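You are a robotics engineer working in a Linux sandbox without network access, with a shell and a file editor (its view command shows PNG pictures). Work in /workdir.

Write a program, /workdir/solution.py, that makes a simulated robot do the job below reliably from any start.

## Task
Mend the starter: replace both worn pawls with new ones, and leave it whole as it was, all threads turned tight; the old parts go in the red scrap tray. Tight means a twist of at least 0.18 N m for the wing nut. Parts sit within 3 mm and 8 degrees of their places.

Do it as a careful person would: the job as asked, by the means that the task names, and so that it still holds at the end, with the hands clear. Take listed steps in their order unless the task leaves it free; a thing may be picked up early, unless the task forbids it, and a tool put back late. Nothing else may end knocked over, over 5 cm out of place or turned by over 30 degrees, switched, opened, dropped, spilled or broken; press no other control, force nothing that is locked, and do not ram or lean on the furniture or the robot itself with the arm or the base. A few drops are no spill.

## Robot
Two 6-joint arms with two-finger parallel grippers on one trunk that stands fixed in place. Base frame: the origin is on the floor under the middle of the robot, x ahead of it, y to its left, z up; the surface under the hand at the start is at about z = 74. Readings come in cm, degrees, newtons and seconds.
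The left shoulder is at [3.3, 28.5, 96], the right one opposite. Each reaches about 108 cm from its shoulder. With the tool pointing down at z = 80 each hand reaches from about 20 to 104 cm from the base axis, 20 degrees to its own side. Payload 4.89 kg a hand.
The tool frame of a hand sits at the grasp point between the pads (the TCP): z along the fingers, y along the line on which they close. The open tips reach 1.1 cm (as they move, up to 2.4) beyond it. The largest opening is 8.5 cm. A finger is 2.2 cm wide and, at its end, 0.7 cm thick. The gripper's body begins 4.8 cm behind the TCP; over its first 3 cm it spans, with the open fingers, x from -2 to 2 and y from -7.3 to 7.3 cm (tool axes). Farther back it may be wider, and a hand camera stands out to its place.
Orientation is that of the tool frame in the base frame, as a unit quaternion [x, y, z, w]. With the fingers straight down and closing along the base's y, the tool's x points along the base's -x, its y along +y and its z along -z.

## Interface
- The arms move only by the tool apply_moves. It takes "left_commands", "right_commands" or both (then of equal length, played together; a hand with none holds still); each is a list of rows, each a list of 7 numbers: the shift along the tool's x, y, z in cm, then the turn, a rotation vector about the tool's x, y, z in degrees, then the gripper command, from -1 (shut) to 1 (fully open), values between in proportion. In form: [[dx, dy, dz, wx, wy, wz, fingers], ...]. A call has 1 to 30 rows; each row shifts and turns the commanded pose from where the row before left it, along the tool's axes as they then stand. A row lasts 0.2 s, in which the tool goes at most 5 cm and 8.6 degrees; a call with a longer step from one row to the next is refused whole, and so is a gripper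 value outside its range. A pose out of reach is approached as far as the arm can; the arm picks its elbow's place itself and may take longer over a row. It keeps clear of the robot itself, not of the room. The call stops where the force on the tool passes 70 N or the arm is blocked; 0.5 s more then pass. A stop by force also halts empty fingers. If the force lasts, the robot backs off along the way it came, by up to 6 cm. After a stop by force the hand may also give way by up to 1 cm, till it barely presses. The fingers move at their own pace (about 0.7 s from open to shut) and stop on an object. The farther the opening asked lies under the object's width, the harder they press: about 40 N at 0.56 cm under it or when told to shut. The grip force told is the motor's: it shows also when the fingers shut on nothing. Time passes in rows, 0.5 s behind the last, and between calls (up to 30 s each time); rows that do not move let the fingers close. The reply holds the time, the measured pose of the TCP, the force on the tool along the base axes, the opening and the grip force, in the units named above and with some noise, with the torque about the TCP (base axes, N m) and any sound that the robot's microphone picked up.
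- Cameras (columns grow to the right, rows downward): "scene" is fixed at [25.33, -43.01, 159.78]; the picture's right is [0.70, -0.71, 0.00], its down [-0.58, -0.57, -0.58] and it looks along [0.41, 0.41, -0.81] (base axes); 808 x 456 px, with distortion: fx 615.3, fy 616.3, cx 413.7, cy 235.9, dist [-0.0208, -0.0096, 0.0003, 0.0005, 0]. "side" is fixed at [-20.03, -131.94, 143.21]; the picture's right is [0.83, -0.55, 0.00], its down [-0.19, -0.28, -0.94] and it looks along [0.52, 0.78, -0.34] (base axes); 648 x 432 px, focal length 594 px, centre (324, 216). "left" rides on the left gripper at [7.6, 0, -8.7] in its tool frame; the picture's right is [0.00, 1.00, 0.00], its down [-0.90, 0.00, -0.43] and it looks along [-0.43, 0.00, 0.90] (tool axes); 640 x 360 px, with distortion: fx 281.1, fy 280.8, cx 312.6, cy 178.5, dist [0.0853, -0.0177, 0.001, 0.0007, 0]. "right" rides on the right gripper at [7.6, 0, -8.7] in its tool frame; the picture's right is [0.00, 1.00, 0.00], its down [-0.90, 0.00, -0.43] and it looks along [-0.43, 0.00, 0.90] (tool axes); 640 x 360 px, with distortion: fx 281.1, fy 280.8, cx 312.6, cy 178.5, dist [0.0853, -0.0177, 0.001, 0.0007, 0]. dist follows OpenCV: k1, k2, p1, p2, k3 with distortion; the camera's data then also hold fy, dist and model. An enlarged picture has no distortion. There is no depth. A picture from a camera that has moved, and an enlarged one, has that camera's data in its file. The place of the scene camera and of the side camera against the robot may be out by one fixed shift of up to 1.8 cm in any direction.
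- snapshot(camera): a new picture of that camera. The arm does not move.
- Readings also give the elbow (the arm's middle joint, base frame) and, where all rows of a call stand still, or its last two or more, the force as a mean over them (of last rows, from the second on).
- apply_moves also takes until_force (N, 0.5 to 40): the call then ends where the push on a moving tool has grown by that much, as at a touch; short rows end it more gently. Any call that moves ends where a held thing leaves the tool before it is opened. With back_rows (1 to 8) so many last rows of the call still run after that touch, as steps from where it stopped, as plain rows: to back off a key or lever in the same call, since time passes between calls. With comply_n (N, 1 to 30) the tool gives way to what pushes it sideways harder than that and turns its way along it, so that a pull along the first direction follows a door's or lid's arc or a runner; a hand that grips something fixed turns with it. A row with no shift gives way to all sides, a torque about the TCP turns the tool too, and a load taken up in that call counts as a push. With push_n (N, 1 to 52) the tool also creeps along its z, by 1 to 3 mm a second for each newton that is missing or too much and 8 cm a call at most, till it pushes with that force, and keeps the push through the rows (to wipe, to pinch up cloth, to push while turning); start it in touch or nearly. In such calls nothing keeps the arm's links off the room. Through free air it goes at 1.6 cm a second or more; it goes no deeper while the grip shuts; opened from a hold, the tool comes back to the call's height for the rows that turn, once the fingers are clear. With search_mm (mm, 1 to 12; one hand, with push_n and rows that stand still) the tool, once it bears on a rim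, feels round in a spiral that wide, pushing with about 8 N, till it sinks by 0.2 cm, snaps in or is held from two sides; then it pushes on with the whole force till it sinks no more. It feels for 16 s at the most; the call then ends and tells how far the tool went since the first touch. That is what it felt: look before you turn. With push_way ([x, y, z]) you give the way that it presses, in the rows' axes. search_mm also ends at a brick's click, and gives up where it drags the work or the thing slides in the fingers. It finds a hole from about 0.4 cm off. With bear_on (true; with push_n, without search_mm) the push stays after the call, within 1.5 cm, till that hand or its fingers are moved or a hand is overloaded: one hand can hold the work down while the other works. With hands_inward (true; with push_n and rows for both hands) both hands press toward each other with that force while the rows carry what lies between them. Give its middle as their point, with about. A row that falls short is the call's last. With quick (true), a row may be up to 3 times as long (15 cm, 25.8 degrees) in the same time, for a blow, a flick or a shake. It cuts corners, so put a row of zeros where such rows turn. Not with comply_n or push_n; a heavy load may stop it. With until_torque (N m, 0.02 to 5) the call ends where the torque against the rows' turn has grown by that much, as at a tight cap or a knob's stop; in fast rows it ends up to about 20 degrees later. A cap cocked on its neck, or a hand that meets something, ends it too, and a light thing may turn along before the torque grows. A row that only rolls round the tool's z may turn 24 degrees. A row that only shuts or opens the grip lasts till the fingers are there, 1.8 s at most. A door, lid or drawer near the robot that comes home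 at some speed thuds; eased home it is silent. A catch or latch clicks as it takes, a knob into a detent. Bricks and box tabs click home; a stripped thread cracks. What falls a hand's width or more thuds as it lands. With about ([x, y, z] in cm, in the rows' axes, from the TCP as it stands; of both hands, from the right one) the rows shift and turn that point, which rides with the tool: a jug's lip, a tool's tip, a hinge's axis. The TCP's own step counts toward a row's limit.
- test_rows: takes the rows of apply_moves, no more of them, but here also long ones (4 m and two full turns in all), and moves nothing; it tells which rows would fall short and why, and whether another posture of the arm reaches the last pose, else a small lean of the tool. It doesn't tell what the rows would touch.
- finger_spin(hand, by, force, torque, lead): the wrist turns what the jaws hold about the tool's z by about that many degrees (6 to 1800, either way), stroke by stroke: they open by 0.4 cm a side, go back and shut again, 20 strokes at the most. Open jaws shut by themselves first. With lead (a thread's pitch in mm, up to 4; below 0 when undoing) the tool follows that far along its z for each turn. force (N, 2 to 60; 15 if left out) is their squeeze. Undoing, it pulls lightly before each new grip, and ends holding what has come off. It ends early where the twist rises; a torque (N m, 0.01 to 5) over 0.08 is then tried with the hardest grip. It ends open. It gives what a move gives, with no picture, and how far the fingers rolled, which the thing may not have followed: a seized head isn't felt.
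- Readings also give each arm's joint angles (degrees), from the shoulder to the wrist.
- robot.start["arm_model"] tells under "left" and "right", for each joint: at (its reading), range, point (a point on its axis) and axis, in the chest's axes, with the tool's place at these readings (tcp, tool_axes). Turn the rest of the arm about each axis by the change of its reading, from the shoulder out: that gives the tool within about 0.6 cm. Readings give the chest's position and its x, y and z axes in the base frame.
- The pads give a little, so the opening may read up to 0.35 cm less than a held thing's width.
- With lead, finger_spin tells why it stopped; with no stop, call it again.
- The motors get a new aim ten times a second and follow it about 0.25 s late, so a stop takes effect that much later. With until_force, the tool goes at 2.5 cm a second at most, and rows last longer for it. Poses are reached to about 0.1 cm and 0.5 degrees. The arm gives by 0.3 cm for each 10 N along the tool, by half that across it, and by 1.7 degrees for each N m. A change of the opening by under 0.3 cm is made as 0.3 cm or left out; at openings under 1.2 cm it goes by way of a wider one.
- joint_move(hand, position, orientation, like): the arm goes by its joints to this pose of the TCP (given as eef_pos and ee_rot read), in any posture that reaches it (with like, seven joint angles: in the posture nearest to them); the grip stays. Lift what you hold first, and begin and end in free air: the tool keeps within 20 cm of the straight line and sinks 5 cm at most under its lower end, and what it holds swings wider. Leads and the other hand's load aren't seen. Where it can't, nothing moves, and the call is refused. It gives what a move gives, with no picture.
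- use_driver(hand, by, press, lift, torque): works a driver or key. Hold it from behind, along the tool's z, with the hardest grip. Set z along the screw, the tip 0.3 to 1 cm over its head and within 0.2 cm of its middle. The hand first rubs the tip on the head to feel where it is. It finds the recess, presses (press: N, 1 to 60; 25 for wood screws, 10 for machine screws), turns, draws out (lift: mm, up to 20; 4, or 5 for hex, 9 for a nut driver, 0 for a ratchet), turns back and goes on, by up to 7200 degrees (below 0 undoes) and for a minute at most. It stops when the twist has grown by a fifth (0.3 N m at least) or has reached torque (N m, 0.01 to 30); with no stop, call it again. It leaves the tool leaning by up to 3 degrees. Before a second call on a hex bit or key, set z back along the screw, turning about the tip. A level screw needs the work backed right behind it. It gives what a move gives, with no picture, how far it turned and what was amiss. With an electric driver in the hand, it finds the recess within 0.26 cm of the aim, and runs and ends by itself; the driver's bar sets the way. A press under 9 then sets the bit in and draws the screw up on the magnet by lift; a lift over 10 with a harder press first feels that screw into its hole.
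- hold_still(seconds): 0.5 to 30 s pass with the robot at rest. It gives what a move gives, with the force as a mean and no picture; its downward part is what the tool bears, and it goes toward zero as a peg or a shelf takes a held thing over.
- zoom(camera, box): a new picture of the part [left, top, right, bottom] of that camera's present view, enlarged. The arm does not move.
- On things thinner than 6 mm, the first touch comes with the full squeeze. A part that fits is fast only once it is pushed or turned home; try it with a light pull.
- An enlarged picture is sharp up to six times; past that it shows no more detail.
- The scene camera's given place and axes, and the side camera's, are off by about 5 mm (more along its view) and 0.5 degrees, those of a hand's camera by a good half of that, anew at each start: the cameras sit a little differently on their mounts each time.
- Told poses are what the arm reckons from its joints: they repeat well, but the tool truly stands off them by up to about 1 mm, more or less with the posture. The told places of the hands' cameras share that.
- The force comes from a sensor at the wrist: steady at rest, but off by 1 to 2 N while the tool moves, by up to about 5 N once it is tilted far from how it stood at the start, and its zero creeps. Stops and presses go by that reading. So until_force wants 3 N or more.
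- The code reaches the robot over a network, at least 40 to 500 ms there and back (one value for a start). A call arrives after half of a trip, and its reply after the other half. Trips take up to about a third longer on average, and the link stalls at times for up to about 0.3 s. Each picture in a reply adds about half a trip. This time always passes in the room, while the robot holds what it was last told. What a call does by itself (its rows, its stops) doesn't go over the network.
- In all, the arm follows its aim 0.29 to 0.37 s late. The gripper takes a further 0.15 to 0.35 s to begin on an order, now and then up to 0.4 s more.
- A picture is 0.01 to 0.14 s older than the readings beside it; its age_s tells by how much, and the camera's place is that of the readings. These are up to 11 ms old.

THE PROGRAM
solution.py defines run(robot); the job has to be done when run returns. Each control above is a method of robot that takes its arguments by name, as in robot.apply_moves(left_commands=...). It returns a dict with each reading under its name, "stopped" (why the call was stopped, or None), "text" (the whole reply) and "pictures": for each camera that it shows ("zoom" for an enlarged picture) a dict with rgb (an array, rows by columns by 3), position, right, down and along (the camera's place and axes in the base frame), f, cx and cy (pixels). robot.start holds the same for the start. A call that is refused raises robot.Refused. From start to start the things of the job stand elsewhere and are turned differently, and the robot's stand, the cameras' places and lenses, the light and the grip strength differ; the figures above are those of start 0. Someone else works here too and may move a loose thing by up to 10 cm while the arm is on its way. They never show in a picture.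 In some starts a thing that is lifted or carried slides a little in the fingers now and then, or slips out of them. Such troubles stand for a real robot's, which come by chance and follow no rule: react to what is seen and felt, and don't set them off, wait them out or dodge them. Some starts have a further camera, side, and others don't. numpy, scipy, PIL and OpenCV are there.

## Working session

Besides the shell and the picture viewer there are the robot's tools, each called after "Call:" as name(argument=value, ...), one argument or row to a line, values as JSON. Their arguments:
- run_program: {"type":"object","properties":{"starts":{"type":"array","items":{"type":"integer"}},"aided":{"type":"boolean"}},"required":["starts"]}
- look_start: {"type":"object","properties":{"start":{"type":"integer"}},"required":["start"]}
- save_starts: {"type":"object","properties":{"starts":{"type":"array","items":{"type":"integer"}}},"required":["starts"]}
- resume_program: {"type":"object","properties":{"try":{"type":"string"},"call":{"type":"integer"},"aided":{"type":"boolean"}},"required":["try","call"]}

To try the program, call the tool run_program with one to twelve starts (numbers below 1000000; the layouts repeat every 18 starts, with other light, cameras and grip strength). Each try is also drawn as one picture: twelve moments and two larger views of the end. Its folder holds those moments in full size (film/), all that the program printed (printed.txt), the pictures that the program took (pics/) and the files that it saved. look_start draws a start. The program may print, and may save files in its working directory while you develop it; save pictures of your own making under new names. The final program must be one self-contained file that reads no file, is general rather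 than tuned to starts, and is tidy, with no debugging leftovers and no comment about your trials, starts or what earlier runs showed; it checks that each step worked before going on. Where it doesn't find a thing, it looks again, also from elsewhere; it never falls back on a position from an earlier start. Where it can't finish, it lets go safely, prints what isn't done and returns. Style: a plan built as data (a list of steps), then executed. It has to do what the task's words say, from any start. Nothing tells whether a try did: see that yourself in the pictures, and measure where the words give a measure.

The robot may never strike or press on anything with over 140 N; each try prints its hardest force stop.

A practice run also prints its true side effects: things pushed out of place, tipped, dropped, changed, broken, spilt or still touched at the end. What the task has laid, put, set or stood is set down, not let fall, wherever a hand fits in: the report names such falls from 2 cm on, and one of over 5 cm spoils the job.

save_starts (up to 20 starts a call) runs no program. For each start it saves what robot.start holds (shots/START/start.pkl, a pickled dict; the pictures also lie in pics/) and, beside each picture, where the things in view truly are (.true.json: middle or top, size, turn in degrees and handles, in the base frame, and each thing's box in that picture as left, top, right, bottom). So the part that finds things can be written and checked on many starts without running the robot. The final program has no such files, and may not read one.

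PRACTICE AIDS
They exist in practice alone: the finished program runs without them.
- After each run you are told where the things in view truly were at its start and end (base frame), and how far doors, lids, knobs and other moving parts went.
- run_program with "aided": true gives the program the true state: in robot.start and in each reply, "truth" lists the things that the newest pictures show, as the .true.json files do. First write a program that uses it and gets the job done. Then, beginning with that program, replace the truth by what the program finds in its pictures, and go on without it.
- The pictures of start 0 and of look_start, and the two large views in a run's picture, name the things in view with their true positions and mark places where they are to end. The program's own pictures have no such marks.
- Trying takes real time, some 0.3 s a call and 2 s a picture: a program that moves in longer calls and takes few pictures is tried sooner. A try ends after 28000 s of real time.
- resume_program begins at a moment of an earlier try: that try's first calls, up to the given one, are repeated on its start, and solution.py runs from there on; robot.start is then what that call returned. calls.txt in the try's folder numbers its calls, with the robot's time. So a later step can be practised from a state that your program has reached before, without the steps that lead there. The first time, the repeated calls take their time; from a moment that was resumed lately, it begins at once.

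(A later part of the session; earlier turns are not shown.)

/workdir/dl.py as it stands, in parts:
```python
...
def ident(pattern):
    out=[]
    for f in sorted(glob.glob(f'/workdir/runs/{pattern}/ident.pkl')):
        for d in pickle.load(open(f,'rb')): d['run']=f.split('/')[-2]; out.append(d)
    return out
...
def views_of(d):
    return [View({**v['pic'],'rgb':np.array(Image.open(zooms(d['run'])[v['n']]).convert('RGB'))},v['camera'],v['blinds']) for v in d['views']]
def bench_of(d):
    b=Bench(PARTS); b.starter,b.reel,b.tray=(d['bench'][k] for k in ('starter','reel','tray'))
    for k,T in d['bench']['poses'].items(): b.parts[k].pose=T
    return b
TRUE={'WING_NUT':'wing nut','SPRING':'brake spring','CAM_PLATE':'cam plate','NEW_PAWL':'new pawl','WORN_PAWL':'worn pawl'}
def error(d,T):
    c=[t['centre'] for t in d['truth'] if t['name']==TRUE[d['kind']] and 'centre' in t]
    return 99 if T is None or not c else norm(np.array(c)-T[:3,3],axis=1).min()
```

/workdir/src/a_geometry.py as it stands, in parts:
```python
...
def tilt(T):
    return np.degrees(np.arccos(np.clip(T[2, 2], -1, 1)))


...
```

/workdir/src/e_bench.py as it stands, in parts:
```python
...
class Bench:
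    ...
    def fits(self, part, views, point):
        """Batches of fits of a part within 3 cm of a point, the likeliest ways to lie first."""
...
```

```bash
cd /workdir && cat src/f_plan.py src/h_run.py src/z_dev.py src/z_inject.py
```

```text
# ---------------------------------------------------------------- ways to take a part and places to bring it

@dataclass
class Grasp:
    """A part in the fingers: `held` is its pose in the tool's frame, `opening` lets it go.

    `exact` tells that it is held true enough to be fitted; it may hang `droop` lower than thought.
    """
    part: Part
    arm: Arm
    pose: np.ndarray
    held: np.ndarray
    width: float
    exact: bool
    opening: float
    droop: float = 0.0

    def feel(self):
        """Compare the fingers' opening with what it should be: a change means that the part has turned."""
        change, self.width = abs(self.arm.width - self.width), self.arm.width
        self.exact = self.exact and change < 0.2
        self.droop = self.part.kind.radius + 0.8 if change > 0.4 else self.droop

    def points(self):
        part = place(self.held, self.part.kind.shape.corners)
        return np.r_[hand_points(self.width), part, part + (0, 0, self.droop)]

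    def tool_for(self, point, yaw, lean):
        """The tool's pose that has the part's middle at a point."""
        T = tool_pose((0, 0, 0), yaw, lean)
        return shifted(T, point - place(T, self.held[:3, 3]))

    def clear(self, T, ground, margin):
        """Whether the hand fits in at this pose, open and shut, and the arm can come down to it."""
        points = np.r_[place(T, np.r_[hand_points(self.width), hand_points(self.opening)]), self.arm.wrist_points(T)]
        reached = self.arm.reaches(T) and self.arm.reaches(shifted(T, (0, 0, 4)))
        return reached and ground.clearance(points, margin) > -0.01

    def landing(self, points, turns, ground):
        """The first tool pose that sets the part down on one of the points with room all round."""
        for point, (roll, lean) in product(points, turns):
            T = self.tool_for(point, self.arm.heading(point) + roll, lean)
            T[2, 3] += point[2] - place(T, self.points())[:, 2].min()
            if self.clear(T, ground, 1.0) and ground.clearance(place(T, self.points()), 1.0) > -0.01:
                return T


class Place:
    """Where a part is to go. As such: anywhere on the table, out of the way."""
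    upright, floor = True, TABLE + 0.6

    def __init__(self, bench, point=None):
        self.bench, self.point = bench, bench.stud if point is None else point

    def reached(self, part):
        return part.kind.bottom(part.pose) < TABLE + 0.2

    def serves(self, arm):
        return arm.reaches(arm.upright(self.point + (0, 0, 8)))

    def admits(self, grasp):
        return False

    def target(self, grasp, ground):
        """The tool's pose at which the part is let go here, if there is one."""


class Spot(Place):
    """A stop on the table on the way, where the part is set down with the tool at a given lean."""

    def __init__(self, bench, points, lean):
        super().__init__(bench)
        self.points, self.lean = points, lean

    def target(self, grasp, ground):
        near = (point for point in self.points if grasp.arm.distance(point) < 88)
        rolls = (90, -90, 60, -60, 120, -120) if self.lean > 30 else (30, -30, 90)
        return grasp.landing(list(islice(near, 0, 120, 3)), [(roll, self.lean) for roll in rolls], ground)


class Tray(Place):
    upright, floor = False, TABLE + TRAY_RIM

    def __init__(self, bench):
        super().__init__(bench, bench.tray[:3, 3])

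    def reached(self, part):
        return self.bench.in_tray(part)

    def points(self):
        inside = sorted(grid(span(4.5, 1.5), span(2.4, 1.2), (TRAY_FLOOR,)), key=norm)
        return place(self.bench.tray, inside)

    def serves(self, arm):
        return any(arm.reaches(tool_pose(p + (0, 0, 6), arm.heading(p), -24)) for p in self.points())

    def admits(self, grasp):
        return self.serves(grasp.arm)

    def target(self, grasp, ground):
        for turns in ([(0, 0), (45, 0), (-45, 0), (90, 0)], [(0, -12)], [(0, -24)], [(0, -36)]):
            T = grasp.landing(self.points(), turns, ground)
            if T is not None:
                return T


class Seat(Place):
    """A part's place on the starter, over a pin or the stud."""

    def __init__(self, bench, seat):
        self.pose = bench.reel @ seat
        super().__init__(bench, self.pose[:3, 3])

    def serves(self, arm):
        return arm.reaches(arm.upright(self.point + (0, 0, 4)))

    def reached(self, part):
        if part.kind is WING_NUT:
            return self.bench.on_stud(part)
        off = inv(self.pose) @ part.pose
        askew = abs(bearing(off[:3, 0])) if part.kind.period else 0
        return norm(off[:3, 3]) < 0.3 and tilt(off) < 7 and askew < 5

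    def admits(self, grasp):
        lean = upright_lean(grasp.held)
        level = tilt(tool_pose((0, 0, 0), 0, lean) @ grasp.held) < 6
        return grasp.exact and level and abs(lean) < 20 and self.serves(grasp.arm)

    def target(self, grasp, ground):
        lean, heading = upright_lean(grasp.held), grasp.arm.heading(self.point)
        own = bearing(self.pose[:3, 0]) - bearing((tool_pose((0, 0, 0), 0, lean) @ grasp.held)[:3, 0])
        yaws = {360: [own], 180: [heading + 120], 0: [heading + 30, heading - 60]}[grasp.part.kind.period]
        poses = [grasp.tool_for(self.point, yaw, lean) for yaw in yaws if self.admits(grasp)]
        return next((T for T in poses if grasp.clear(shifted(T, (0, 0, 0.1)), ground, 0.12)), None)


def pinches(part, arm):
    """The ways to close on a part from above, each with its cost, not yet minding what is in the way."""
    for hold, sign in product([*part.kind.holds, *part.kind.oblique_holds(part.pose)], (1, -1)):
        axis, point = sign * part.pose[:3, :3] @ hold.axis, place(part.pose, hold.point)
        slant, yaw = abs(np.degrees(np.arcsin(np.clip(axis[2], -1, 1)))), bearing(axis) - 90
        own = wrap(-upright_lean(inv(tool_pose(point, yaw)) @ part.pose), 90)
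        for lean, aside in product({0, -25, round(own) if 4 < abs(own) < 35 else 0}, (0, 0.5, -0.5, 0.9, -0.9)):
            T = tool_pose(point, yaw, lean) @ frame((aside, 0, hold.depth - finger_tips(hold.width)))
            if slant < 40 and arm.reaches(T):
                cost = hold.cost + slant + abs(lean) / 3 + 25 * abs(aside) + 10 * (not hold.exact)
                cost += abs(arm.wrist(T)[1]) / 60 + arm.distance(point) / 10
                exact = hold.exact and slant < 6 and abs(aside) < 0.6
                yield cost, Grasp(part, arm, T, inv(T) @ part.pose, hold.width, exact, hold.width + 1.1)


def fitted_in(grasp, ground, crowded):
    """The grasp with its opening, place and height eased so that the fingers fit in, if they can."""
    for spare, off in ((1.1, 0), (0.6, 0), (1.1, 0.3), (1.1, -0.3), (0.7, 0.15), (0.7, -0.15)):
        opening, T = grasp.width + spare, grasp.pose @ frame((0, off, 0))
        room = min(crowded.clearance(place(T, hand_points(opening)), 0.12),
                   ground.clearance(place(T, hand_points(grasp.width)), 0.0))
        eased = replace(grasp, pose=shifted(T, (0, 0, max(0, 0.1 - room))), opening=opening)
        if room > -0.25 and eased.clear(eased.pose, ground, 0.0):
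            held = inv(eased.pose @ frame((0, -off, 0))) @ grasp.part.pose
            return replace(eased, held=held)


def stops(grasp, righting):
    """The leans at which a held part could be set down on the way, each with its cost."""
    kind, upright = grasp.part.kind, round(upright_lean(grasp.held))
    for lean in {round(grasp.arm.angles(grasp.pose)[1]), 65, 80, upright if -30 < upright < 65 else 0}:
        T = tool_pose((0, 0, 0), 0, lean)
        turns, topple = kind.settles(T @ grasp.held)
        fall = kind.bottom(T @ grasp.held) - place(T, hand_points(grasp.width))[:, 2].min()
        if fall < 1.2:
            yield 100 * (1 + turns * righting) + topple / 2 + abs(lean) / 5 + 50 * max(fall, 0), lean


def choose(bench, part, goal, arm, helpers):
    """The arm's best grasp and where it leads: to the goal, or to a stop that one of the helpers reaches."""
    ground, crowded = bench.ground(part), bench.ground()
    spots = [point for point in bench.spots(part) if any(helper.distance(point) < 86 for helper in helpers)]
    ways = []
    for cost, grasp in pinches(part, arm):
        ways += [(cost, grasp, goal)] if goal.admits(grasp) else []
        ways += [(cost + more, grasp, Spot(bench, spots, lean)) for more, lean in stops(grasp, goal.upright)]
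    for _, grasp, leg in sorted(ways, key=lambda way: way[0]):
        grasp = fitted_in(grasp, ground, crowded)
        if grasp and leg.target(grasp, ground) is not None:
            return grasp, leg
    return None, None


# ---------------------------------------------------------------- the plan

PARTS = {'nut': WING_NUT, 'spring': SPRING, 'plate': CAM_PLATE,
         'worn 1': WORN_PAWL, 'worn 2': WORN_PAWL, 'new 1': NEW_PAWL, 'new 2': NEW_PAWL}

PLAN = [
    ('check the right camera', Job.calibrate, 'right'),
    ('check the left camera', Job.calibrate, 'left'),
    ('find the starter', Job.find_starter),
    ('find the scrap tray', Job.find_tray),
    ('find the new pawls', Job.survey, 'new 1', 'new 2'),
    ('find the stud', Job.find_stud),
    ('take off the wing nut', Job.bring, 'nut', Place),
    ('take off the spring', Job.bring, 'spring', Place),
    ('take off the cam plate', Job.bring, 'plate', Place),
    ('find the worn pawls', Job.find_seats, 'worn 1', 'worn 2'),
    ('scrap the first worn pawl', Job.bring, 'worn 1', Tray),
    ('scrap the second worn pawl', Job.bring, 'worn 2', Tray),
    ('fit the first new pawl', Job.bring, 'new 1', Seat, PAWL_SEATS[0]),
    ('fit the second new pawl', Job.bring, 'new 2', Seat, PAWL_SEATS[1]),
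    ('see that the first still sits', Job.bring, 'new 1', Seat, PAWL_SEATS[0]),
    ('put on the cam plate', Job.bring, 'plate', Seat, PLATE_SEAT),
    ('put on the spring', Job.bring, 'spring', Seat, SPRING_SEAT),
    ('screw the wing nut on tight', Job.fasten, 'nut'),
    ('draw the hands back', Job.withdraw),
]
GOES = 24


def attempt(job, aim, step, *arguments):
    """Go at one step until it is seen to be done; tell whether it is."""
    for _ in range(GOES):
        try:
            job.free_hand()
            if step(job, *arguments):
                return True
        except Trouble as trouble:
            print(f'{aim}: {trouble}')
        except Stuck as reason:
            print(f'{aim}: {reason}')
            break
    return False


def run(robot):
    job = Job(robot, PARTS)
    for k, step in enumerate(PLAN):
        if not attempt(job, *step):
            attempt(job, *PLAN[-1])
            print('Not done:', '; '.join(aim for aim, *_ in PLAN[k:-1]))
            return
    print('Done: new pawls fitted, worn pawls in the tray, wing nut tight.')


# ---- dev tail
import pickle, time, traceback, copy
DEV = dict(log=None, robot=None, truth=[], t=0, n=0, job=None)
def L(*a):
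    with np.printoptions(precision=2, suppress=True, linewidth=200):
        print(f"[{DEV['n']:3d} {DEV['t']:5.0f}]", *a, file=DEV['log'], flush=True)
def P(T):
    return 'None' if T is None else f'{T[:3, 3].round(2)} yaw {bearing(T[:3, 0]):.0f} tilt {tilt(T):.0f}'
TRUE = {id(WING_NUT): 'wing nut', id(SPRING): 'brake spring', id(CAM_PLATE): 'cam plate', id(NEW_PAWL): 'new pawl', id(WORN_PAWL): 'worn pawl'}
def truth(kind, p):
    c = [t for t in DEV['truth'] if t['name'] == TRUE[id(kind)] and 'centre' in t]
    if not c: return ''
    t = min(c, key=lambda t: norm(np.array(t['centre']) - p))
    return f"| true {t['centre']} yaw {t['yaw'] + 90 * ('pawl' in t['name'])} tilt {t.get('tilt')} err {(p - t['centre']).round(2)}"
class Rec:
    def __init__(s, robot):
        s.r, s.Refused, s.start, s.calls = robot, robot.Refused, robot.start, []
    def __getattr__(s, name):
        def call(**kw):
            try: rep = getattr(s.r, name)(**kw)
            except s.Refused as e:
                s.calls.append((name, kw, str(e))); L('REFUSED', e); raise
            DEV['n'] += 1; DEV['t'] = rep.get('time_s', DEV['t'])
            if rep.get('pictures'): DEV['truth'] = rep.get('truth') or []
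            keep = dict(rep); keep['pictures'] = {k: {a: b for a, b in v.items() if a != 'rgb'} for k, v in rep.get('pictures', {}).items()}
            s.calls.append((name, kw, keep))
            if name == 'apply_moves':
                side = 'left' if 'left_commands' in kw else 'right'; rows = kw[side + '_commands']
                opts = {k: v for k, v in kw.items() if 'commands' not in k}
                extra = [l[:150] for l in rep['text'].split('\n') if l and not l.startswith(('left', 'right', 'chest', 'time'))]
                L('    .', side[0], len(rows), opts or '', rep[side + '_eef_pos'], 'q7', rep[side + '_joint angles'][-1], 'w', rep[side + '_width'], 'F', rep[side + '_contact_force'], 'Mz', rep[side + '_moment'][2], extra or '')
            return rep
        return call
def spy(owner, name, after=None, before=None):
    f = owner[name] if isinstance(owner, dict) else getattr(owner, name)
    def g(*a, **k):
        if before: before(*a, **k)
        r = f(*a, **k)
        if after: after(r, *a, **k)
        return r
    owner.__setitem__(name, g) if isinstance(owner, dict) else setattr(owner, name, g)
G = globals()
spy(G, 'attempt', before=lambda job, aim, *a: (DEV.update(job=job), L('=====', aim)))
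spy(Arm, 'calibrate', lambda r, arm: L('calibrated', arm.side, r, arm.mount[:3, 3]))
spy(Arm, 'correct', lambda r, arm, e: L('bias', arm.side, e))
spy(G, 'find_fixture', lambda r, *a: L('fixture', round(r[0], 2), P(r[1])))
spy(Bench, 'move_tray', lambda r, b, T: L('tray', P(T)))
spy(Bench, 'move_starter', lambda r, b, T: L('starter', P(T)))
spy(Bench, 'identify', lambda r, b, part, views, p: L('identify', TRUE[id(part.kind)], len(views), 'at', p.round(1), round(r[0], 2), P(r[1]), truth(part.kind, p if r[1] is None else r[1][:3, 3])))
spy(Bench, 'nut_on_stud', lambda r, b, views, play: L('  nut', round(r[0][0], 2), P(r[0][1]), truth(WING_NUT, r[0][1][:3, 3])))
spy(Job, 'hunt', before=lambda job, part, c, r: L('HUNT', TRUE[id(part.kind)], c))
spy(Job, 'find_seats', lambda r, job, *a: L('reel', r, P(job.bench.reel)))
spy(Job, 'check_grasp', lambda r, job: L('held', P(job.grasp.held), 'lean', round(upright_lean(job.grasp.held)), truth(job.grasp.part.kind, (job.arm.measured @ job.grasp.held)[:3, 3])), lambda job: L('held was', P(job.grasp.held)))
spy(Job, 'lower', lambda r, job, T, f: L('lowered', round(r, 2)))
spy(G, 'choose', lambda r, b, part, goal, arm, h: L('CHOOSE', arm.side, *([type(r[1]).__name__, getattr(r[1], 'lean', ''), 'w', r[0].width, round(r[0].opening, 2), 'tool', r[0].pose[:3, 3], np.array(arm.angles(r[0].pose)), 'held', r[0].held[:3, 3], r[0].exact] if r[0] else ['NONE'])))
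spy(Trouble, '__init__', before=lambda s, *a: L('TROUBLE', *a))
spy(Stuck, '__init__', before=lambda s, *a: L('STUCK', *a))
_run = run
def run(robot):
    DEV['log'] = DEV['log'] or open('log.txt', 'w'); rec = DEV['robot'] = Rec(robot); t0 = time.process_time()
    try: _run(rec)
    except Exception:
        L(traceback.format_exc()); print(traceback.format_exc()[-900:])
    finally:
        if not DEV.get('replay'):
            start = dict(robot.start); pickle.dump((start, rec.calls), open('calls.pkl', 'wb'))
        print('calls', DEV['n'], 'time', DEV['t'], 'cpu', round(time.process_time() - t0))
_match = match
def match(views, shape, poses, shifts, spread, slack=0.25, each=3):
    r = _match(views, shape, poses, shifts, spread, slack, each)
    if shape is NEW_PAWL.shape and r[0][0] > 0.7 and len(poses) > 100:
        L('   sides', len(views), [round(float(max([s for s, T in r if lo <= tilt(T) <= hi], default=0)), 2) for lo, hi in ((0, 45), (45, 135), (135, 180))])
    if len(poses) == 9 and len(views) == 1 and shape is not FINGER_FACES: L('   ingrasp', round(r[0][0], 2))
    return r

# ---- dev: injected drops
import zlib
INJ = dict(rng=None, n=0, p=0.25)
_go = Arm.go
def go(arm, way):
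    job = DEV['job']
    if INJ['rng'] is None:
        INJ['rng'] = np.random.default_rng(zlib.crc32(DEV['robot'].start['pictures']['left']['rgb'].tobytes()) + SALT)
    rng = INJ['rng']
    if job and job.grasp and job.grasp.arm is arm and len(way) > 5 and INJ['n'] < 4 and rng.random() < INJ['p']:
        INJ['n'] += 1
        k = rng.integers(1, len(way) + 1)
        if way[0][2, 3] > arm.pose[2, 3] + 0.1: arm.move(way[0], 1.0)
        if k > 1: arm.follow(way[1:k])
        L('INJECT', TRUE[id(job.grasp.part.kind)], P(arm.measured @ job.grasp.held), 'from stud', (place(arm.measured, job.grasp.held[:3, 3]) - job.bench.stud).round(1))
        arm.grip(job.grasp.width + 0.8); arm.grip(0)
        raise Trouble('it slipped out of the fingers')
    return _go(arm, way)
Arm.go = go
SALT = 0
```

```bash
cd /workdir && cat src/g_job.py
```

```text
# ---------------------------------------------------------------- the work

class Job:
    """The steps of the plan. Each is one go at its aim and tells whether that aim is seen to be met."""
    AHEAD, LOOKOUT_HEIGHT = np.array([70.0, 0, TABLE]), 104
    LOOKOUTS = (-4, 0), (-20, -14), (-2, -22), (-34, -16), (-20, 14), (-2, 22), (-34, 16)
    NUT_OPENING, TIGHT = 5.2, 0.23

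    def __init__(self, robot, kinds):
        self.arms = [Arm(robot, side) for side in ('right', 'left')]
        self.arm, self.grasp, self.bench = self.arms[0], None, Bench(kinds)

    # Getting about

    def nearest(self, point):
        return min(self.arms, key=lambda arm: arm.distance(point))

    def travel(self, arm, target):
        """Bring an empty hand to a pose, or as near above it as is safe, the other hand out of the way."""
        for other in self.arms:
            if other is not arm and norm((other.pose - other.standby)[:3, 3]) > 1.5:
                self.glide(other, other.standby)
        self.arm = arm
        self.glide(arm, target)

    def glide(self, arm, target):
        arm.go(route(arm, target, hand_points(arm.opening), self.bench.ground(), TABLE + 2, 2.0, 2.5, 2))

    def carry(self, leg):
        """Bring the held part low over the bench to just above its place; return the pose that sets it there."""
        grasp, ground = self.grasp, self.bench.ground(self.grasp.part)
        grasp.feel()
        target = leg.target(grasp, ground)
        if target is None:
            raise Trouble('it cannot be brought there as it is held')
        round_stud = arc(7, self.bench.stud[:2], step=45)
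        self.arm.go(route(self.arm, target, grasp.points(), ground, leg.floor, 0.8, 1.0, 1, round_stud))
        if not self.arm.holds():
            raise Trouble('it is no longer in the fingers')
        return target

    def lookouts(self, centre):
        """Look down on a point from all round; yield each wide view while the hand stands there."""
        for dx, dy in self.LOOKOUTS:
            point = (max(centre[0] + dx, 34), centre[1] + dy, self.LOOKOUT_HEIGHT)
            arm = self.nearest(point)
            self.travel(arm, arm.within_reach(tool_pose(point, 0)))
            yield arm.look()

    # Finding things

    def close_views(self, arm, point, half):
        now = arm.angles(arm.pose)[0] - arm.heading(arm.pose[:3, 3])
        views = []
        for roll in (40, -40) if now > 0 else (-40, 40):
            T = arm.upright(point + (0, 0, 6.5), roll)
            self.travel(arm, arm.within_reach(T, T[:3, 0] + (0, 0, 0.7)))
            views.append(arm.look(point, half))
        return views

    def sight(self, part, arm, point):
        """Look closely from two sides for a part near a point; tell whether it is there."""
        for _ in range(3):
            score, pose = self.bench.identify(part, self.close_views(arm, point, part.kind.radius + 1.4), point)
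            if score < 0.75 * part.kind.likely or norm(pose[:3, 3] - point) < 1.2:
                break
            point = pose[:3, 3]
        if score > part.kind.likely:
            part.pose = pose
        return score > part.kind.likely

    def leads(self, part, view, centre, reach):
        """Where the part seems to be, as seen from this lookout, the likeliest first."""
        bench, fits = self.bench, []
        for point in view.islands(bench.things(part), bench.surroundings())[:6] + bench.nooks(part, centre, reach):
            if view.open[view.index(view.project(point))] and not any(score > Bench.SURE for score, _ in fits):
                fits.append(bench.identify(part, [self.arm.look(point, part.kind.radius + 3)], point))
        return [T[:3, 3] for score, T in sorted(fits, key=lambda fit: -fit[0]) if score > 0.9 * part.kind.likely]

    def hunt(self, part, centre, reaches):
        """Seek a part on the open table, and in the nooks within each of these distances of a point."""
        for reach in reaches:
            tried = []
            for view in self.lookouts(centre):
                for point in self.leads(part, view, centre, reach)[:4]:
                    if all(norm(point - other) > 1.5 for other in tried):
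                        tried.append(point)
                        if self.sight(part, self.nearest(point), point):
                            return
        raise Stuck('a part is nowhere to be seen')

    def fixtures(self, shape, period, centre):
        """Yield likely poses of a large thing, each with a closer view of it, from one lookout after another."""
        for view in self.lookouts(centre):
            score, T = find_fixture(view, shape, period, grid(range(45, 106, 10), range(-50, 51, 10)))
            if score > Bench.LIKELY:
                view = self.arm.look(T[:3, 3], 13)
                yield view, standing(refine([view], shape, T, STANDING, 0.4)[1])
        raise Stuck('it is nowhere to be seen')

    def check_tray(self):
        """See from above the tray where it now stands, from higher up if it is not where it was."""
        arm, bench = self.arm, self.bench
        score, T = refine([arm.look()], TRAY, bench.tray, STANDING, 0.6)
        if score < 0.6:
            arm.move(arm.within_reach(arm.upright(bench.tray[:3, 3] + (-5, 0, 26))), 1.5)
            score, T = find_fixture(arm.look(), TRAY, 180, grid(span(10, 5), span(10, 5)) + bench.tray[:3, 3])
        if score < 0.6:
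            raise Trouble('the tray is not where it was')
        bench.move_tray(standing(T))

    def check_grasp(self):
        """See how the part now sits between the fingers: it may have twisted, slid or tipped."""
        grasp, tool = self.grasp, self.arm.measured
        kind, T = grasp.part.kind, tool @ grasp.held
        views = [self.arm.look(T[:3, 3], kind.radius + 1.4)]
        twisted, tipped = ([turned(T, axis * np.radians(angle)) for angle in angles]
                           for axis, angles in ((T[:3, 2], span(24, 6)), (tool[:3, 1], span(40, 10))))
        level = match(views, kind.shape, twisted, np.zeros((1, 3)), (0.1, 0.1, 0.03, 1, 1, 4), 0.2)[0]
        slid = match(views, kind.shape, tipped, grid((0,), (0,), span(1.2, 0.1)), (0.25, 0.25, 0.25, 8, 8, 8))[0]
        if slid[0] > level[0] + (0.3 if kind is SPRING else 0.08):
            grasp.held = inv(tool) @ slid[1]
        elif kind is not SPRING:
            grasp.held = inv(tool) @ level[1]

    # Handling parts

    def take(self, grasp):
        arm = grasp.arm
        self.travel(arm, grasp.pose)
        arm.grip(grasp.opening)
        arm.move(grasp.pose, 0.5, until_force=8)
        if arm.pose[2, 3] > grasp.pose[2, 3] + 0.3:
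            raise Trouble('the fingers met something')
        arm.grip(0)
        if not arm.holds() or arm.rise(0.4, 0.2, until_force=15):
            arm.grip(grasp.opening)
            raise Trouble('the fingers did not get hold of it')
        self.grasp = grasp

    def release(self):
        grasp, self.grasp = self.grasp, None
        grasp.part.pose = self.arm.measured @ grasp.held
        self.arm.grip(grasp.opening)

    def lower(self, target, force):
        """Come down gently until something is felt; return how far above the target that was."""
        self.arm.move(shifted(target, (0, 0, -0.6 - self.grasp.droop)), 0.15, until_force=force)
        return self.arm.measured[2, 3] - target[2, 3]

    def deliver(self, leg):
        """Carry the held part to a place, see to it that part and place are as thought, and let it go there."""
        self.carry(leg)
        if isinstance(leg, Seat):
            self.check_grasp()
        elif isinstance(leg, Tray):
            self.check_tray()
        target = self.carry(leg)
        if isinstance(leg, Seat):
            self.start_thread(target) if self.grasp.part.kind is WING_NUT else self.slip_on(target)
        elif self.lower(target, 4) > 0.9 and self.arm.holds():
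            self.bench.avoid(target[:3, 3])
            raise Trouble('something lies where it was to go')
        self.release()

    def slip_on(self, target):
        """Lower a part over its pin or the stud, feeling for the hole if it catches."""
        if self.lower(target, 8) > 0.45:
            self.arm.rest(5, push_n=8, search_mm=4)
            if self.lower(shifted(self.arm.pose, (0, 0, target[2, 3] - self.arm.pose[2, 3])), 8) > 0.45:
                raise Trouble('it does not go onto its seat')

    def set_down(self):
        lean = min(stops(self.grasp, False), default=(0, 0))[1]
        self.deliver(Spot(self.bench, self.bench.spots(self.grasp.part), lean))

    def free_hand(self):
        """Set down what the hand still holds, or note where it was lost."""
        arm, grasp = self.arm, self.grasp
        if grasp:
            arm.rest(2)
        if grasp and arm.holds():
            self.set_down()
        elif grasp:
            point = place(arm.measured, grasp.held[:3, 3])
            point[2] = Ground(self.bench.things(grasp.part, posts=False)).height(point) + 0.6
            grasp.part.pose, self.grasp = frame(point), None
            arm.rise(2.5)
            arm.grip(grasp.opening)
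        elif arm.opening == 0:
            arm.grip(self.NUT_OPENING)

    # The wing nut

    def meet_nut(self, nut, way):
        """Bring the open fingers round the nut's hub with the wrist wound back; return the wrist's roll."""
        arm, hub, heading = self.arm, WING_NUT.holds[0], self.arm.heading(nut.middle)
        roll = wrap(bearing(nut.pose[:3, 0]) - heading + 75 * way, 180) - 75 * way
        height = nut.middle[2] + hub.point[2] - hub.depth + finger_tips(hub.width)
        target = tool_pose((*self.bench.stud[:2], height), heading + roll)
        turn = heading + roll - arm.angles(arm.pose)[0]
        if abs(turn) > 2:
            arm.roll(turn)
        if norm((target - arm.measured)[:3, 3]) > 0.14 and arm.move(target, 0.5, until_force=10):
            raise Trouble('the fingers met something')
        return roll

    def grip_nut(self, nut, way):
        """Take a new grip on the nut where it is seen to be; return the turn that the wrist has room for."""
        self.arm.grip(self.NUT_OPENING)
        self.meet_nut(nut, way)
        score, T = self.bench.nut_on_stud([self.arm.look(nut.middle, 3)], 0.04)[0]
        if score > Bench.LIKELY:
            nut.pose = T
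        roll = self.meet_nut(nut, way)
        self.arm.grip(0)
        if not self.arm.holds():
            raise Trouble('the nut is not on the stud')
        return min(180, 165 - roll) if way > 0 else -min(180, 115 + roll)

    def turn_nut(self, nut, angle, step, **options):
        nut.pose = nut.pose @ frame((0, 0, THREAD_PITCH * angle / 360), angle)
        return self.arm.roll(angle, step, **options)

    def nut_height(self, nut):
        """How far the nut stands above where it is tight."""
        return nut.middle[2] - TABLE - NUT_SEAT[2, 3]

    def unscrew(self, nut):
        """Undo the nut stroke by stroke until it lifts off, and lay it on the table."""
        arm, hub = self.arm, WING_NUT.holds[0]
        for _ in range(24):
            self.turn_nut(nut, self.grip_nut(nut, 1), 20)
            held = inv(arm.pose) @ nut.pose
            if self.nut_height(nut) > 0.55 and not arm.rise(0.6, 0.1, until_force=4):
                self.grasp = Grasp(nut, arm, arm.pose, held, hub.width, True, hub.width + 1.1)
                return self.set_down()
        raise Trouble('the nut does not come off')

    def start_thread(self, target):
        """Set the nut on the stud and turn it under a light push until a pull no longer lifts it."""
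        arm = self.arm
        if self.lower(shifted(target, (0, 0, 0.8)), 5) > 0.2:
            arm.rest(5, push_n=6, search_mm=3)
        blocked = arm.orbit(self.bench.stud, -230, push_n=4, until_torque=0.22)
        if not blocked and not arm.rise(0.4, 0.1, until_force=4):
            raise Trouble('the thread did not take')
        self.grasp.opening = self.NUT_OPENING

    def screw_down(self, nut):
        """Turn the nut until it resists; tell whether that is down on its seat."""
        for _ in range(24):
            if self.turn_nut(nut, self.grip_nut(nut, -1), 8, until_torque=0.22):
                return self.nut_height(nut) < 0.2
        return False

    def nip_up(self):
        """Turn on by small steps until the twist that is felt at rest says tight."""
        for _ in range(24):
            self.arm.rest(3)
            if abs(self.arm.twist) > self.TIGHT:
                return True
            self.arm.roll(-2, 1)
        return False

    # Steps

    def calibrate(self, side):
        arm = next(arm for arm in self.arms if arm.side == side)
        for dx, dy in (0, 0), (-12, 0), (0, -10 * arm.inward), (12, 0):
            arm.move(shifted(arm.pose, (dx, dy, 0)))
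            if arm.calibrate():
                break
        return True

    def find_starter(self):
        """Find the starter, and by its pull handle which way round it stands."""
        for view, T in self.fixtures(STARTER, 360, self.AHEAD):
            score, yaw = max((refine([view], HANDLE, T @ frame(yaw=yaw), (0.3, 0.3, 0.1, 0.5, 0.5, 1), 0.4)[0], yaw)
                             for yaw in (0, 180))
            if score > 0.3:
                self.bench.move_starter(standing(refine([view], STARTER, T @ frame(yaw=yaw), STANDING, 0.4)[1]))
                return True

    def find_tray(self):
        for view, T in self.fixtures(TRAY, 180, self.bench.stud):
            if view.share(TRAY, T, view.pixels(lambda r, g, b: r > 2 * g)) > 0.5:
                self.bench.move_tray(T)
                return True

    def survey(self, *names):
        """Chart the table round the starter and find the parts that lie on it."""
        bench, views, parts = self.bench, [], [self.bench.parts[name] for name in names]
        for view in self.lookouts(bench.stud):
            views.append(view)
            for point in view.islands(bench.things(), bench.surroundings())[:6]:
                missing = [part for part in parts if part.pose is None]
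                if missing:
                    score, T = bench.identify(missing[0], [self.arm.look(point, 5)], point)
                    missing[0].pose = T if score > 0.7 else None
        bench.free, bench.tall = chart(views, bench.things(), bench.surroundings())
        for part in parts:
            if part.pose is None:
                self.hunt(part, bench.stud, (15,))
        return True

    def find_stud(self):
        """Fix the stud's place by the nut on it, and make both arms agree on that place."""
        bench = self.bench
        arms = [arm for arm in self.arms if Seat(bench, NUT_SEAT).serves(arm)]
        for k, arm in enumerate(sorted(arms, key=lambda arm: -arm.distance(bench.stud))):
            score, T = bench.nut_on_stud(self.close_views(arm, bench.stud + NUT_SEAT[:3, 3], 3.5), 1.0)[0]
            if score < Bench.LIKELY:
                return False
            off = (T[:3, 3] - bench.stud) * (1, 1, 0)
            arm.correct(off) if k else bench.move_starter(shifted(bench.starter, off))
        return bool(arms)

    def find_seats(self, *names):
        bench = self.bench
        views = self.close_views(self.nearest(bench.stud), bench.stud + (0, 0, REEL_TOP + 0.6), 5)
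        poses = [bench.starter @ frame(yaw=yaw) for yaw in range(-90, 90, 3)]
        score, reel = match(views, PAWL_PAIR, poses, np.zeros((1, 3)), (0.03, 0.03, 0.03, 0.1, 0.1, 10))[0]
        bench.reel = frame(bench.stud, bearing(reel[:3, 0]))
        for name, seat in zip(names, PAWL_SEATS):
            bench.parts[name].pose = bench.reel @ seat
        return score > 0.5

    def bring(self, name, sort, *where):
        """Look at a part and, unless it is at its goal, move it there or a leg nearer."""
        bench, part, goal = self.bench, self.bench.parts[name], sort(self.bench, *where)
        helpers = [arm for arm in self.arms if goal.serves(arm)]

        def effort(arm):
            far = arm.distance(part.middle)
            direct = arm in helpers and far < 89
            return (max(far, arm.distance(goal.point)) if direct else 100 + far) - 4 * (arm is self.arm)

        arms = [arm for arm in self.arms if arm.distance(part.middle) < 98] or [self.nearest(part.middle)]
        for arm in sorted(arms, key=effort):
            if not self.sight(part, arm, part.middle):
                self.hunt(part, part.middle, (5, 15))
            if goal.reached(part):
                return True
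            if part.kind is WING_NUT and bench.on_stud(part):
                self.unscrew(part)
                return False
            grasp, leg = choose(bench, part, goal, arm, helpers)
            if grasp:
                self.take(grasp)
                self.deliver(leg)
                return False
        raise Trouble('the fingers find no room to take it')

    def fasten(self, name):
        """Get the nut onto the stud and turn it tight; take it off again if it binds on the way."""
        nut = self.bench.parts[name]
        if not self.bring(name, Seat, NUT_SEAT):
            return False
        if not self.screw_down(nut):
            self.unscrew(nut)
            return False
        tight = self.nip_up()
        self.arm.grip(self.NUT_OPENING)
        seen = self.sight(nut, self.arm, nut.middle)
        return tight and seen and self.bench.on_stud(nut) and self.nut_height(nut) < 0.2

    def withdraw(self):
        for arm in self.arms:
            self.travel(arm, arm.standby)
        return True
```

```bash
cd /workdir && cat dl.py t15.py t16.py t16b.py ed.py lg.py; ls runs | tail -30
```

```text
# dev loader
import glob, pickle, cv2, numpy as np
from PIL import Image
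for _f in sorted(glob.glob('/workdir/src/[a-y]_*.py')): exec(compile(open(_f).read(), _f, 'exec'))
def load(run, name='shots.pkl'):
    S=pickle.load(open(f'/workdir/runs/{run}/{name}','rb'))
    for s in S:
        if s['pic']['rgb'].ndim<3: s['pic']['rgb']=cv2.imdecode(s['pic']['rgb'],1)
    return S
def undist(pic):
    if 'dist' in pic and np.any(pic['dist']):
        K=np.array([[pic['f'],0,pic['cx']],[0,pic['fy'],pic['cy']],[0,0,1]]); K2=K.copy(); K2[1,1]=pic['f']
        pic=dict(pic); pic['rgb']=cv2.undistort(pic['rgb'],K,np.array(pic['dist']),None,K2); pic['dist']=[0]*5; pic['fy']=pic['f']
    return pic
def campose(pic):
    T=np.eye(4); T[:3]=np.c_[pic['right'],pic['down'],pic['along'],pic['position']]; return T
def toolpose(s):
    T=np.eye(4); T[:3,:3]=Rotation.from_quat(s['rot']).as_matrix(); T[:3,3]=s['pos']; return T
def draw(view, shape=None, T=None, edges=True, im=None, gain=1.0, col=(0,255,0)):
    im=(np.clip(view.rgb*gain,0,255).astype('u1') if im is None else im).copy()
    if edges: im[view.index(view.points)]=(255,0,255)
    if shape is not None:
        for u,v in view.outline(shape,T)[1]: cv2.circle(im,(int(round(u*8)),int(round(v*8))),8,col,-1,shift=3)
    return im
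def ortho(view,T,half,res):
    n=int(2*half*res); a=(np.arange(n)+.5)/res-half
    X,Y=np.meshgrid(a,-a)
    uv=view.project(place(T,np.stack([X,Y,0*X],-1))).astype('f4')
    return cv2.remap(view.rgb,uv[...,0],uv[...,1],cv2.INTER_LINEAR)
def ticks(im,half,res,step=1,lines=False):
    im=im.copy()
    for v in span(half,step):
        p=int((v+half)*res); L=im.shape[0] if lines else 6
        o=im.copy(); cv2.line(o,(p,0),(p,L),(0,255,0));cv2.line(o,(0,p),(L,p),(0,255,0)); im=cv2.addWeighted(o,.35 if lines else 1,im,.65 if lines else 0,0)
        if round(v/step)%2==0:
            cv2.putText(im,f'{v:g}',(p-6,18),0,.35,(0,255,0));cv2.putText(im,f'{-v:g}',(8,p+3),0,.35,(0,255,0))
    return im
def label(im,t):
    im=im.copy(); cv2.putText(im,t,(4,im.shape[0]-6),0,.5,(0,0,0),3); cv2.putText(im,t,(4,im.shape[0]-6),0,.5,(255,255,0),1); return im
def sheet(ims,cols,name='m',scale=1):
    if scale!=1: ims=[cv2.resize(i,None,fx=scale,fy=scale,interpolation=cv2.INTER_AREA) for i in ims]
    h=max(i.shape[0] for i in ims);w=max(i.shape[1] for i in ims)
    W=np.zeros((h*((len(ims)+cols-1)//cols),w*cols,3),'u1')
    for k,i in enumerate(ims): W[k//cols*h:k//cols*h+i.shape[0],k%cols*w:k%cols*w+i.shape[1]]=i
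    Image.fromarray(W).save(f'/workdir/pics/{name}.png')
np.set_printoptions(precision=3,suppress=True,linewidth=170)
def ident(pattern):
    out=[]
    for f in sorted(glob.glob(f'/workdir/runs/{pattern}/ident.pkl')):
        for d in pickle.load(open(f,'rb')): d['run']=f.split('/')[-2]; out.append(d)
    return out
@lru_cache
def zooms(run):
    st,calls=pickle.load(open(f'/workdir/runs/{run}/calls.pkl','rb')); calls=[c for c in calls if not isinstance(c[2],str)]
    files=sorted(glob.glob(f'/workdir/runs/{run}/pics/*_zoom.png'),key=lambda f:int(f.split('/')[-1].split('_')[0]))
    return dict(zip([k+1 for k,c in enumerate(calls) if c[0]=='zoom'],files))
def views_of(d):
    return [View({**v['pic'],'rgb':np.array(Image.open(zooms(d['run'])[v['n']]).convert('RGB'))},v['camera'],v['blinds']) for v in d['views']]
def bench_of(d):
    b=Bench(PARTS); b.starter,b.reel,b.tray=(d['bench'][k] for k in ('starter','reel','tray'))
    for k,T in d['bench']['poses'].items(): b.parts[k].pose=T
    return b
TRUE={'WING_NUT':'wing nut','SPRING':'brake spring','CAM_PLATE':'cam plate','NEW_PAWL':'new pawl','WORN_PAWL':'worn pawl'}
def error(d,T):
    c=[t['centre'] for t in d['truth'] if t['name']==TRUE[d['kind']] and 'centre' in t]
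    return 99 if T is None or not c else norm(np.array(c)-T[:3,3],axis=1).min()
from dl import *
import sys
ims=[]
for a in sys.argv[1:]:
    run,n=a.split(':'); d=next(d for d in ident(run) if d['n']==int(n))
    b=bench_of(d); part=b.parts[d['name']]; V=views_of(d); s,T=b.identify(part,V,d['point'])
    for v in V: ims.append(label(draw(v,part.kind.shape if T is not None else None,T,gain=1.3,edges=False),f"{run} {n} {s:.2f} z{0 if T is None else T[2,3]:.1f} t{0 if T is None else tilt(T):.0f}"))
sheet(ims,4,scale=0.6)
from dl import *
import sys,time
D=ident(sys.argv[1])[int(sys.argv[2])::2]; Q={}; rng=np.random.default_rng(0); t0=time.time()
D=[d for d in D if (d['result'][0]<0.8 or rng.random()<0.15) and (d['kind']!='SPRING' or len(d['views'])==2 or rng.random()<0.1)]
rng.shuffle(D)
for d in D:
    if time.time()-t0>500: break
    b=bench_of(d); part=b.parts[d['name']]; V=views_of(d); t1=time.time()
    s,T=b.identify(part,V,d['point']); e1=error(d,T)
    if e1<90: Q.setdefault(d['kind']+str(len(V))+('T' if e1<0.35*(4-len(V))/2 or (len(V)==1 and e1<2) else 'f'),[]).append((round(float(s),2),f"{d['run'][1:3]}/{d['run'][9:]}:{d['n']}",round(e1,1),round(time.time()-t1,1)))
    if d['kind']!='CAM_PLATE' and len(V)==2 and rng.random()<0.3:
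        P=b.parts['plate']
        if norm(P.middle-d['point'])>9: P.pose=None; Q.setdefault('plate absent f',[]).append((round(float(b.identify(P,V,d['point'])[0]),2),d['run'][9:]+f":{d['n']}",0,0))
pickle.dump(Q,open(f'o{sys.argv[2]}.pkl','wb'))
import pickle
Q={}
for k in (0,1):
    for a,b in pickle.load(open(f'o{k}.pkl','rb')).items(): Q.setdefault(a,[]).extend(b)
for k,v in sorted(Q.items()):
    v.sort(reverse=k[-1]=='f'); print(k,len(v),'med',v[len(v)//2][0],'tmax',max(x[3] for x in v),*[f'{a}({b},{c})' for a,b,c,_ in v[:4]])
def sub(f,a,b):
    f='/workdir/src/'+[g for g in __import__('os').listdir('/workdir/src') if g.startswith(f+'_')][0]
    s=open(f).read(); assert s.count(a)==1,(f,a,s.count(a)); open(f,'w').write(s.replace(a,b))
def between(f,a,b,new):
    "replace from the start of a up to (not including) b"
    f='/workdir/src/'+[g for g in __import__('os').listdir('/workdir/src') if g.startswith(f+'_')][0]
    s=open(f).read(); assert s.count(a)==1,(f,a,s.count(a)); i=s.index(a); j=s.index(b,i+1) if b else len(s)
    open(f,'w').write(s[:i]+new+s[j:])
"lg.py run [from to] : event log without routine lines; with a range all lines"
import sys,re
L=open(f'/workdir/runs/{sys.argv[1]}/log.txt').read().split('\n')
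for l in L:
    m=re.match(r'\[\s*(\d+)',l); n=int(m[1]) if m else None
    if len(sys.argv)>2:
        if n is None or int(sys.argv[2])<=n<=int(sys.argv[3]):
            if len(sys.argv)>4 and ('    . ' in l or '  nut ' in l): continue
            print(re.sub(r' +',' ',l.replace('the force on the tool changed by as much as was asked','TOUCH').replace('; the commanded pose now','#').split('#')[0])[:210])
    elif re.search('INJECT|TROUBLE|STUCK|HUNT|REFUSED|NONE|Error|Spot [^0]|False',l): print(re.sub(r' +',' ',l)[:170])
013_start11
013_start14
013_start2
013_start3
013_start4
013_start5
013_start6
013_start7
013_start8
013_start9
014_start12
014_start13
014_start15
014_start16
014_start17
014_start4
014_start5
014_start7
014_start8
014_start9
015_start18
015_start19
015_start20
015_start21
015_start22
015_start23
015_start24
015_start25
015_start28
015_start33
```

```bash
cd /workdir && export OMP_NUM_THREADS=1 && cat > t19.py <<'E'
from dl import *
import sys,time
for a in sys.argv[1:]:
    run,n=a.split(':'); d=next(d for d in ident(run) if d['n']==int(n))
    b=bench_of(d); part=b.parts[d['name']]; V=views_of(d)
    print(a,d['point'],[ (t['centre'],t.get('tilt')) for t in d['truth'] if t['name']==TRUE[d['kind']]], 'old',d['result'][0], d['result'][1][:3,2])
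    t0=time.time()
    for batch in b.fits(part,V,d['point']):
        print('  ',[(round(float(s),2),round(error(d,T),2),round(tilt(T))) for s,T in batch])
    print(time.time()-t0)
E
python t19.py 015_start25:161 015_start25:326; python t15.py 015_start25:161 015_start25:326
```

```text
015_start25:161 [ 85.49  -20.157  75.7  ] [([86.1, -21.4, 75.6], 19)] old 0.6983870967741935 [ 0.016 -0.324  0.946]
   [(0.34, np.float64(0.34), 180), (0.29, np.float64(0.22), 0)]
   [(0.31, np.float64(0.98), 180), (0.2, np.float64(0.98), 0)]
   [(0.43, np.float64(0.68), 167), (0.37, np.float64(0.2), 176), (0.36, np.float64(0.1), 170), (0.33, np.float64(0.11), 169), (0.3, np.float64(0.36), 165), (0.27, np.float64(0.48), 149)]
   [(0.44, np.float64(0.61), 170), (0.4, np.float64(0.54), 170), (0.28, np.float64(0.45), 165), (0.2, np.float64(0.54), 146), (0.11, np.float64(0.56), 134)]
1.677182912826538
015_start25:326 [ 85.995 -21.368  75.727] [([86.1, -21.4, 75.6], 19)] old 0.5731898238747554 [ 0.014 -0.296  0.955]
   [(0.34, np.float64(0.3), 180), (0.27, np.float64(0.2), 0)]
   [(0.33, np.float64(0.98), 180), (0.2, np.float64(0.99), 0)]
   [(0.4, np.float64(0.45), 169), (0.37, np.float64(0.23), 175), (0.35, np.float64(0.13), 172), (0.35, np.float64(0.53), 168), (0.34, np.float64(0.09), 168), (0.27, np.float64(0.35), 146)]
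   [(0.52, np.float64(0.81), 166), (0.39, np.float64(0.5), 170), (0.32, np.float64(0.6), 169), (0.18, np.float64(0.45), 150)]
1.6635823249816895
```

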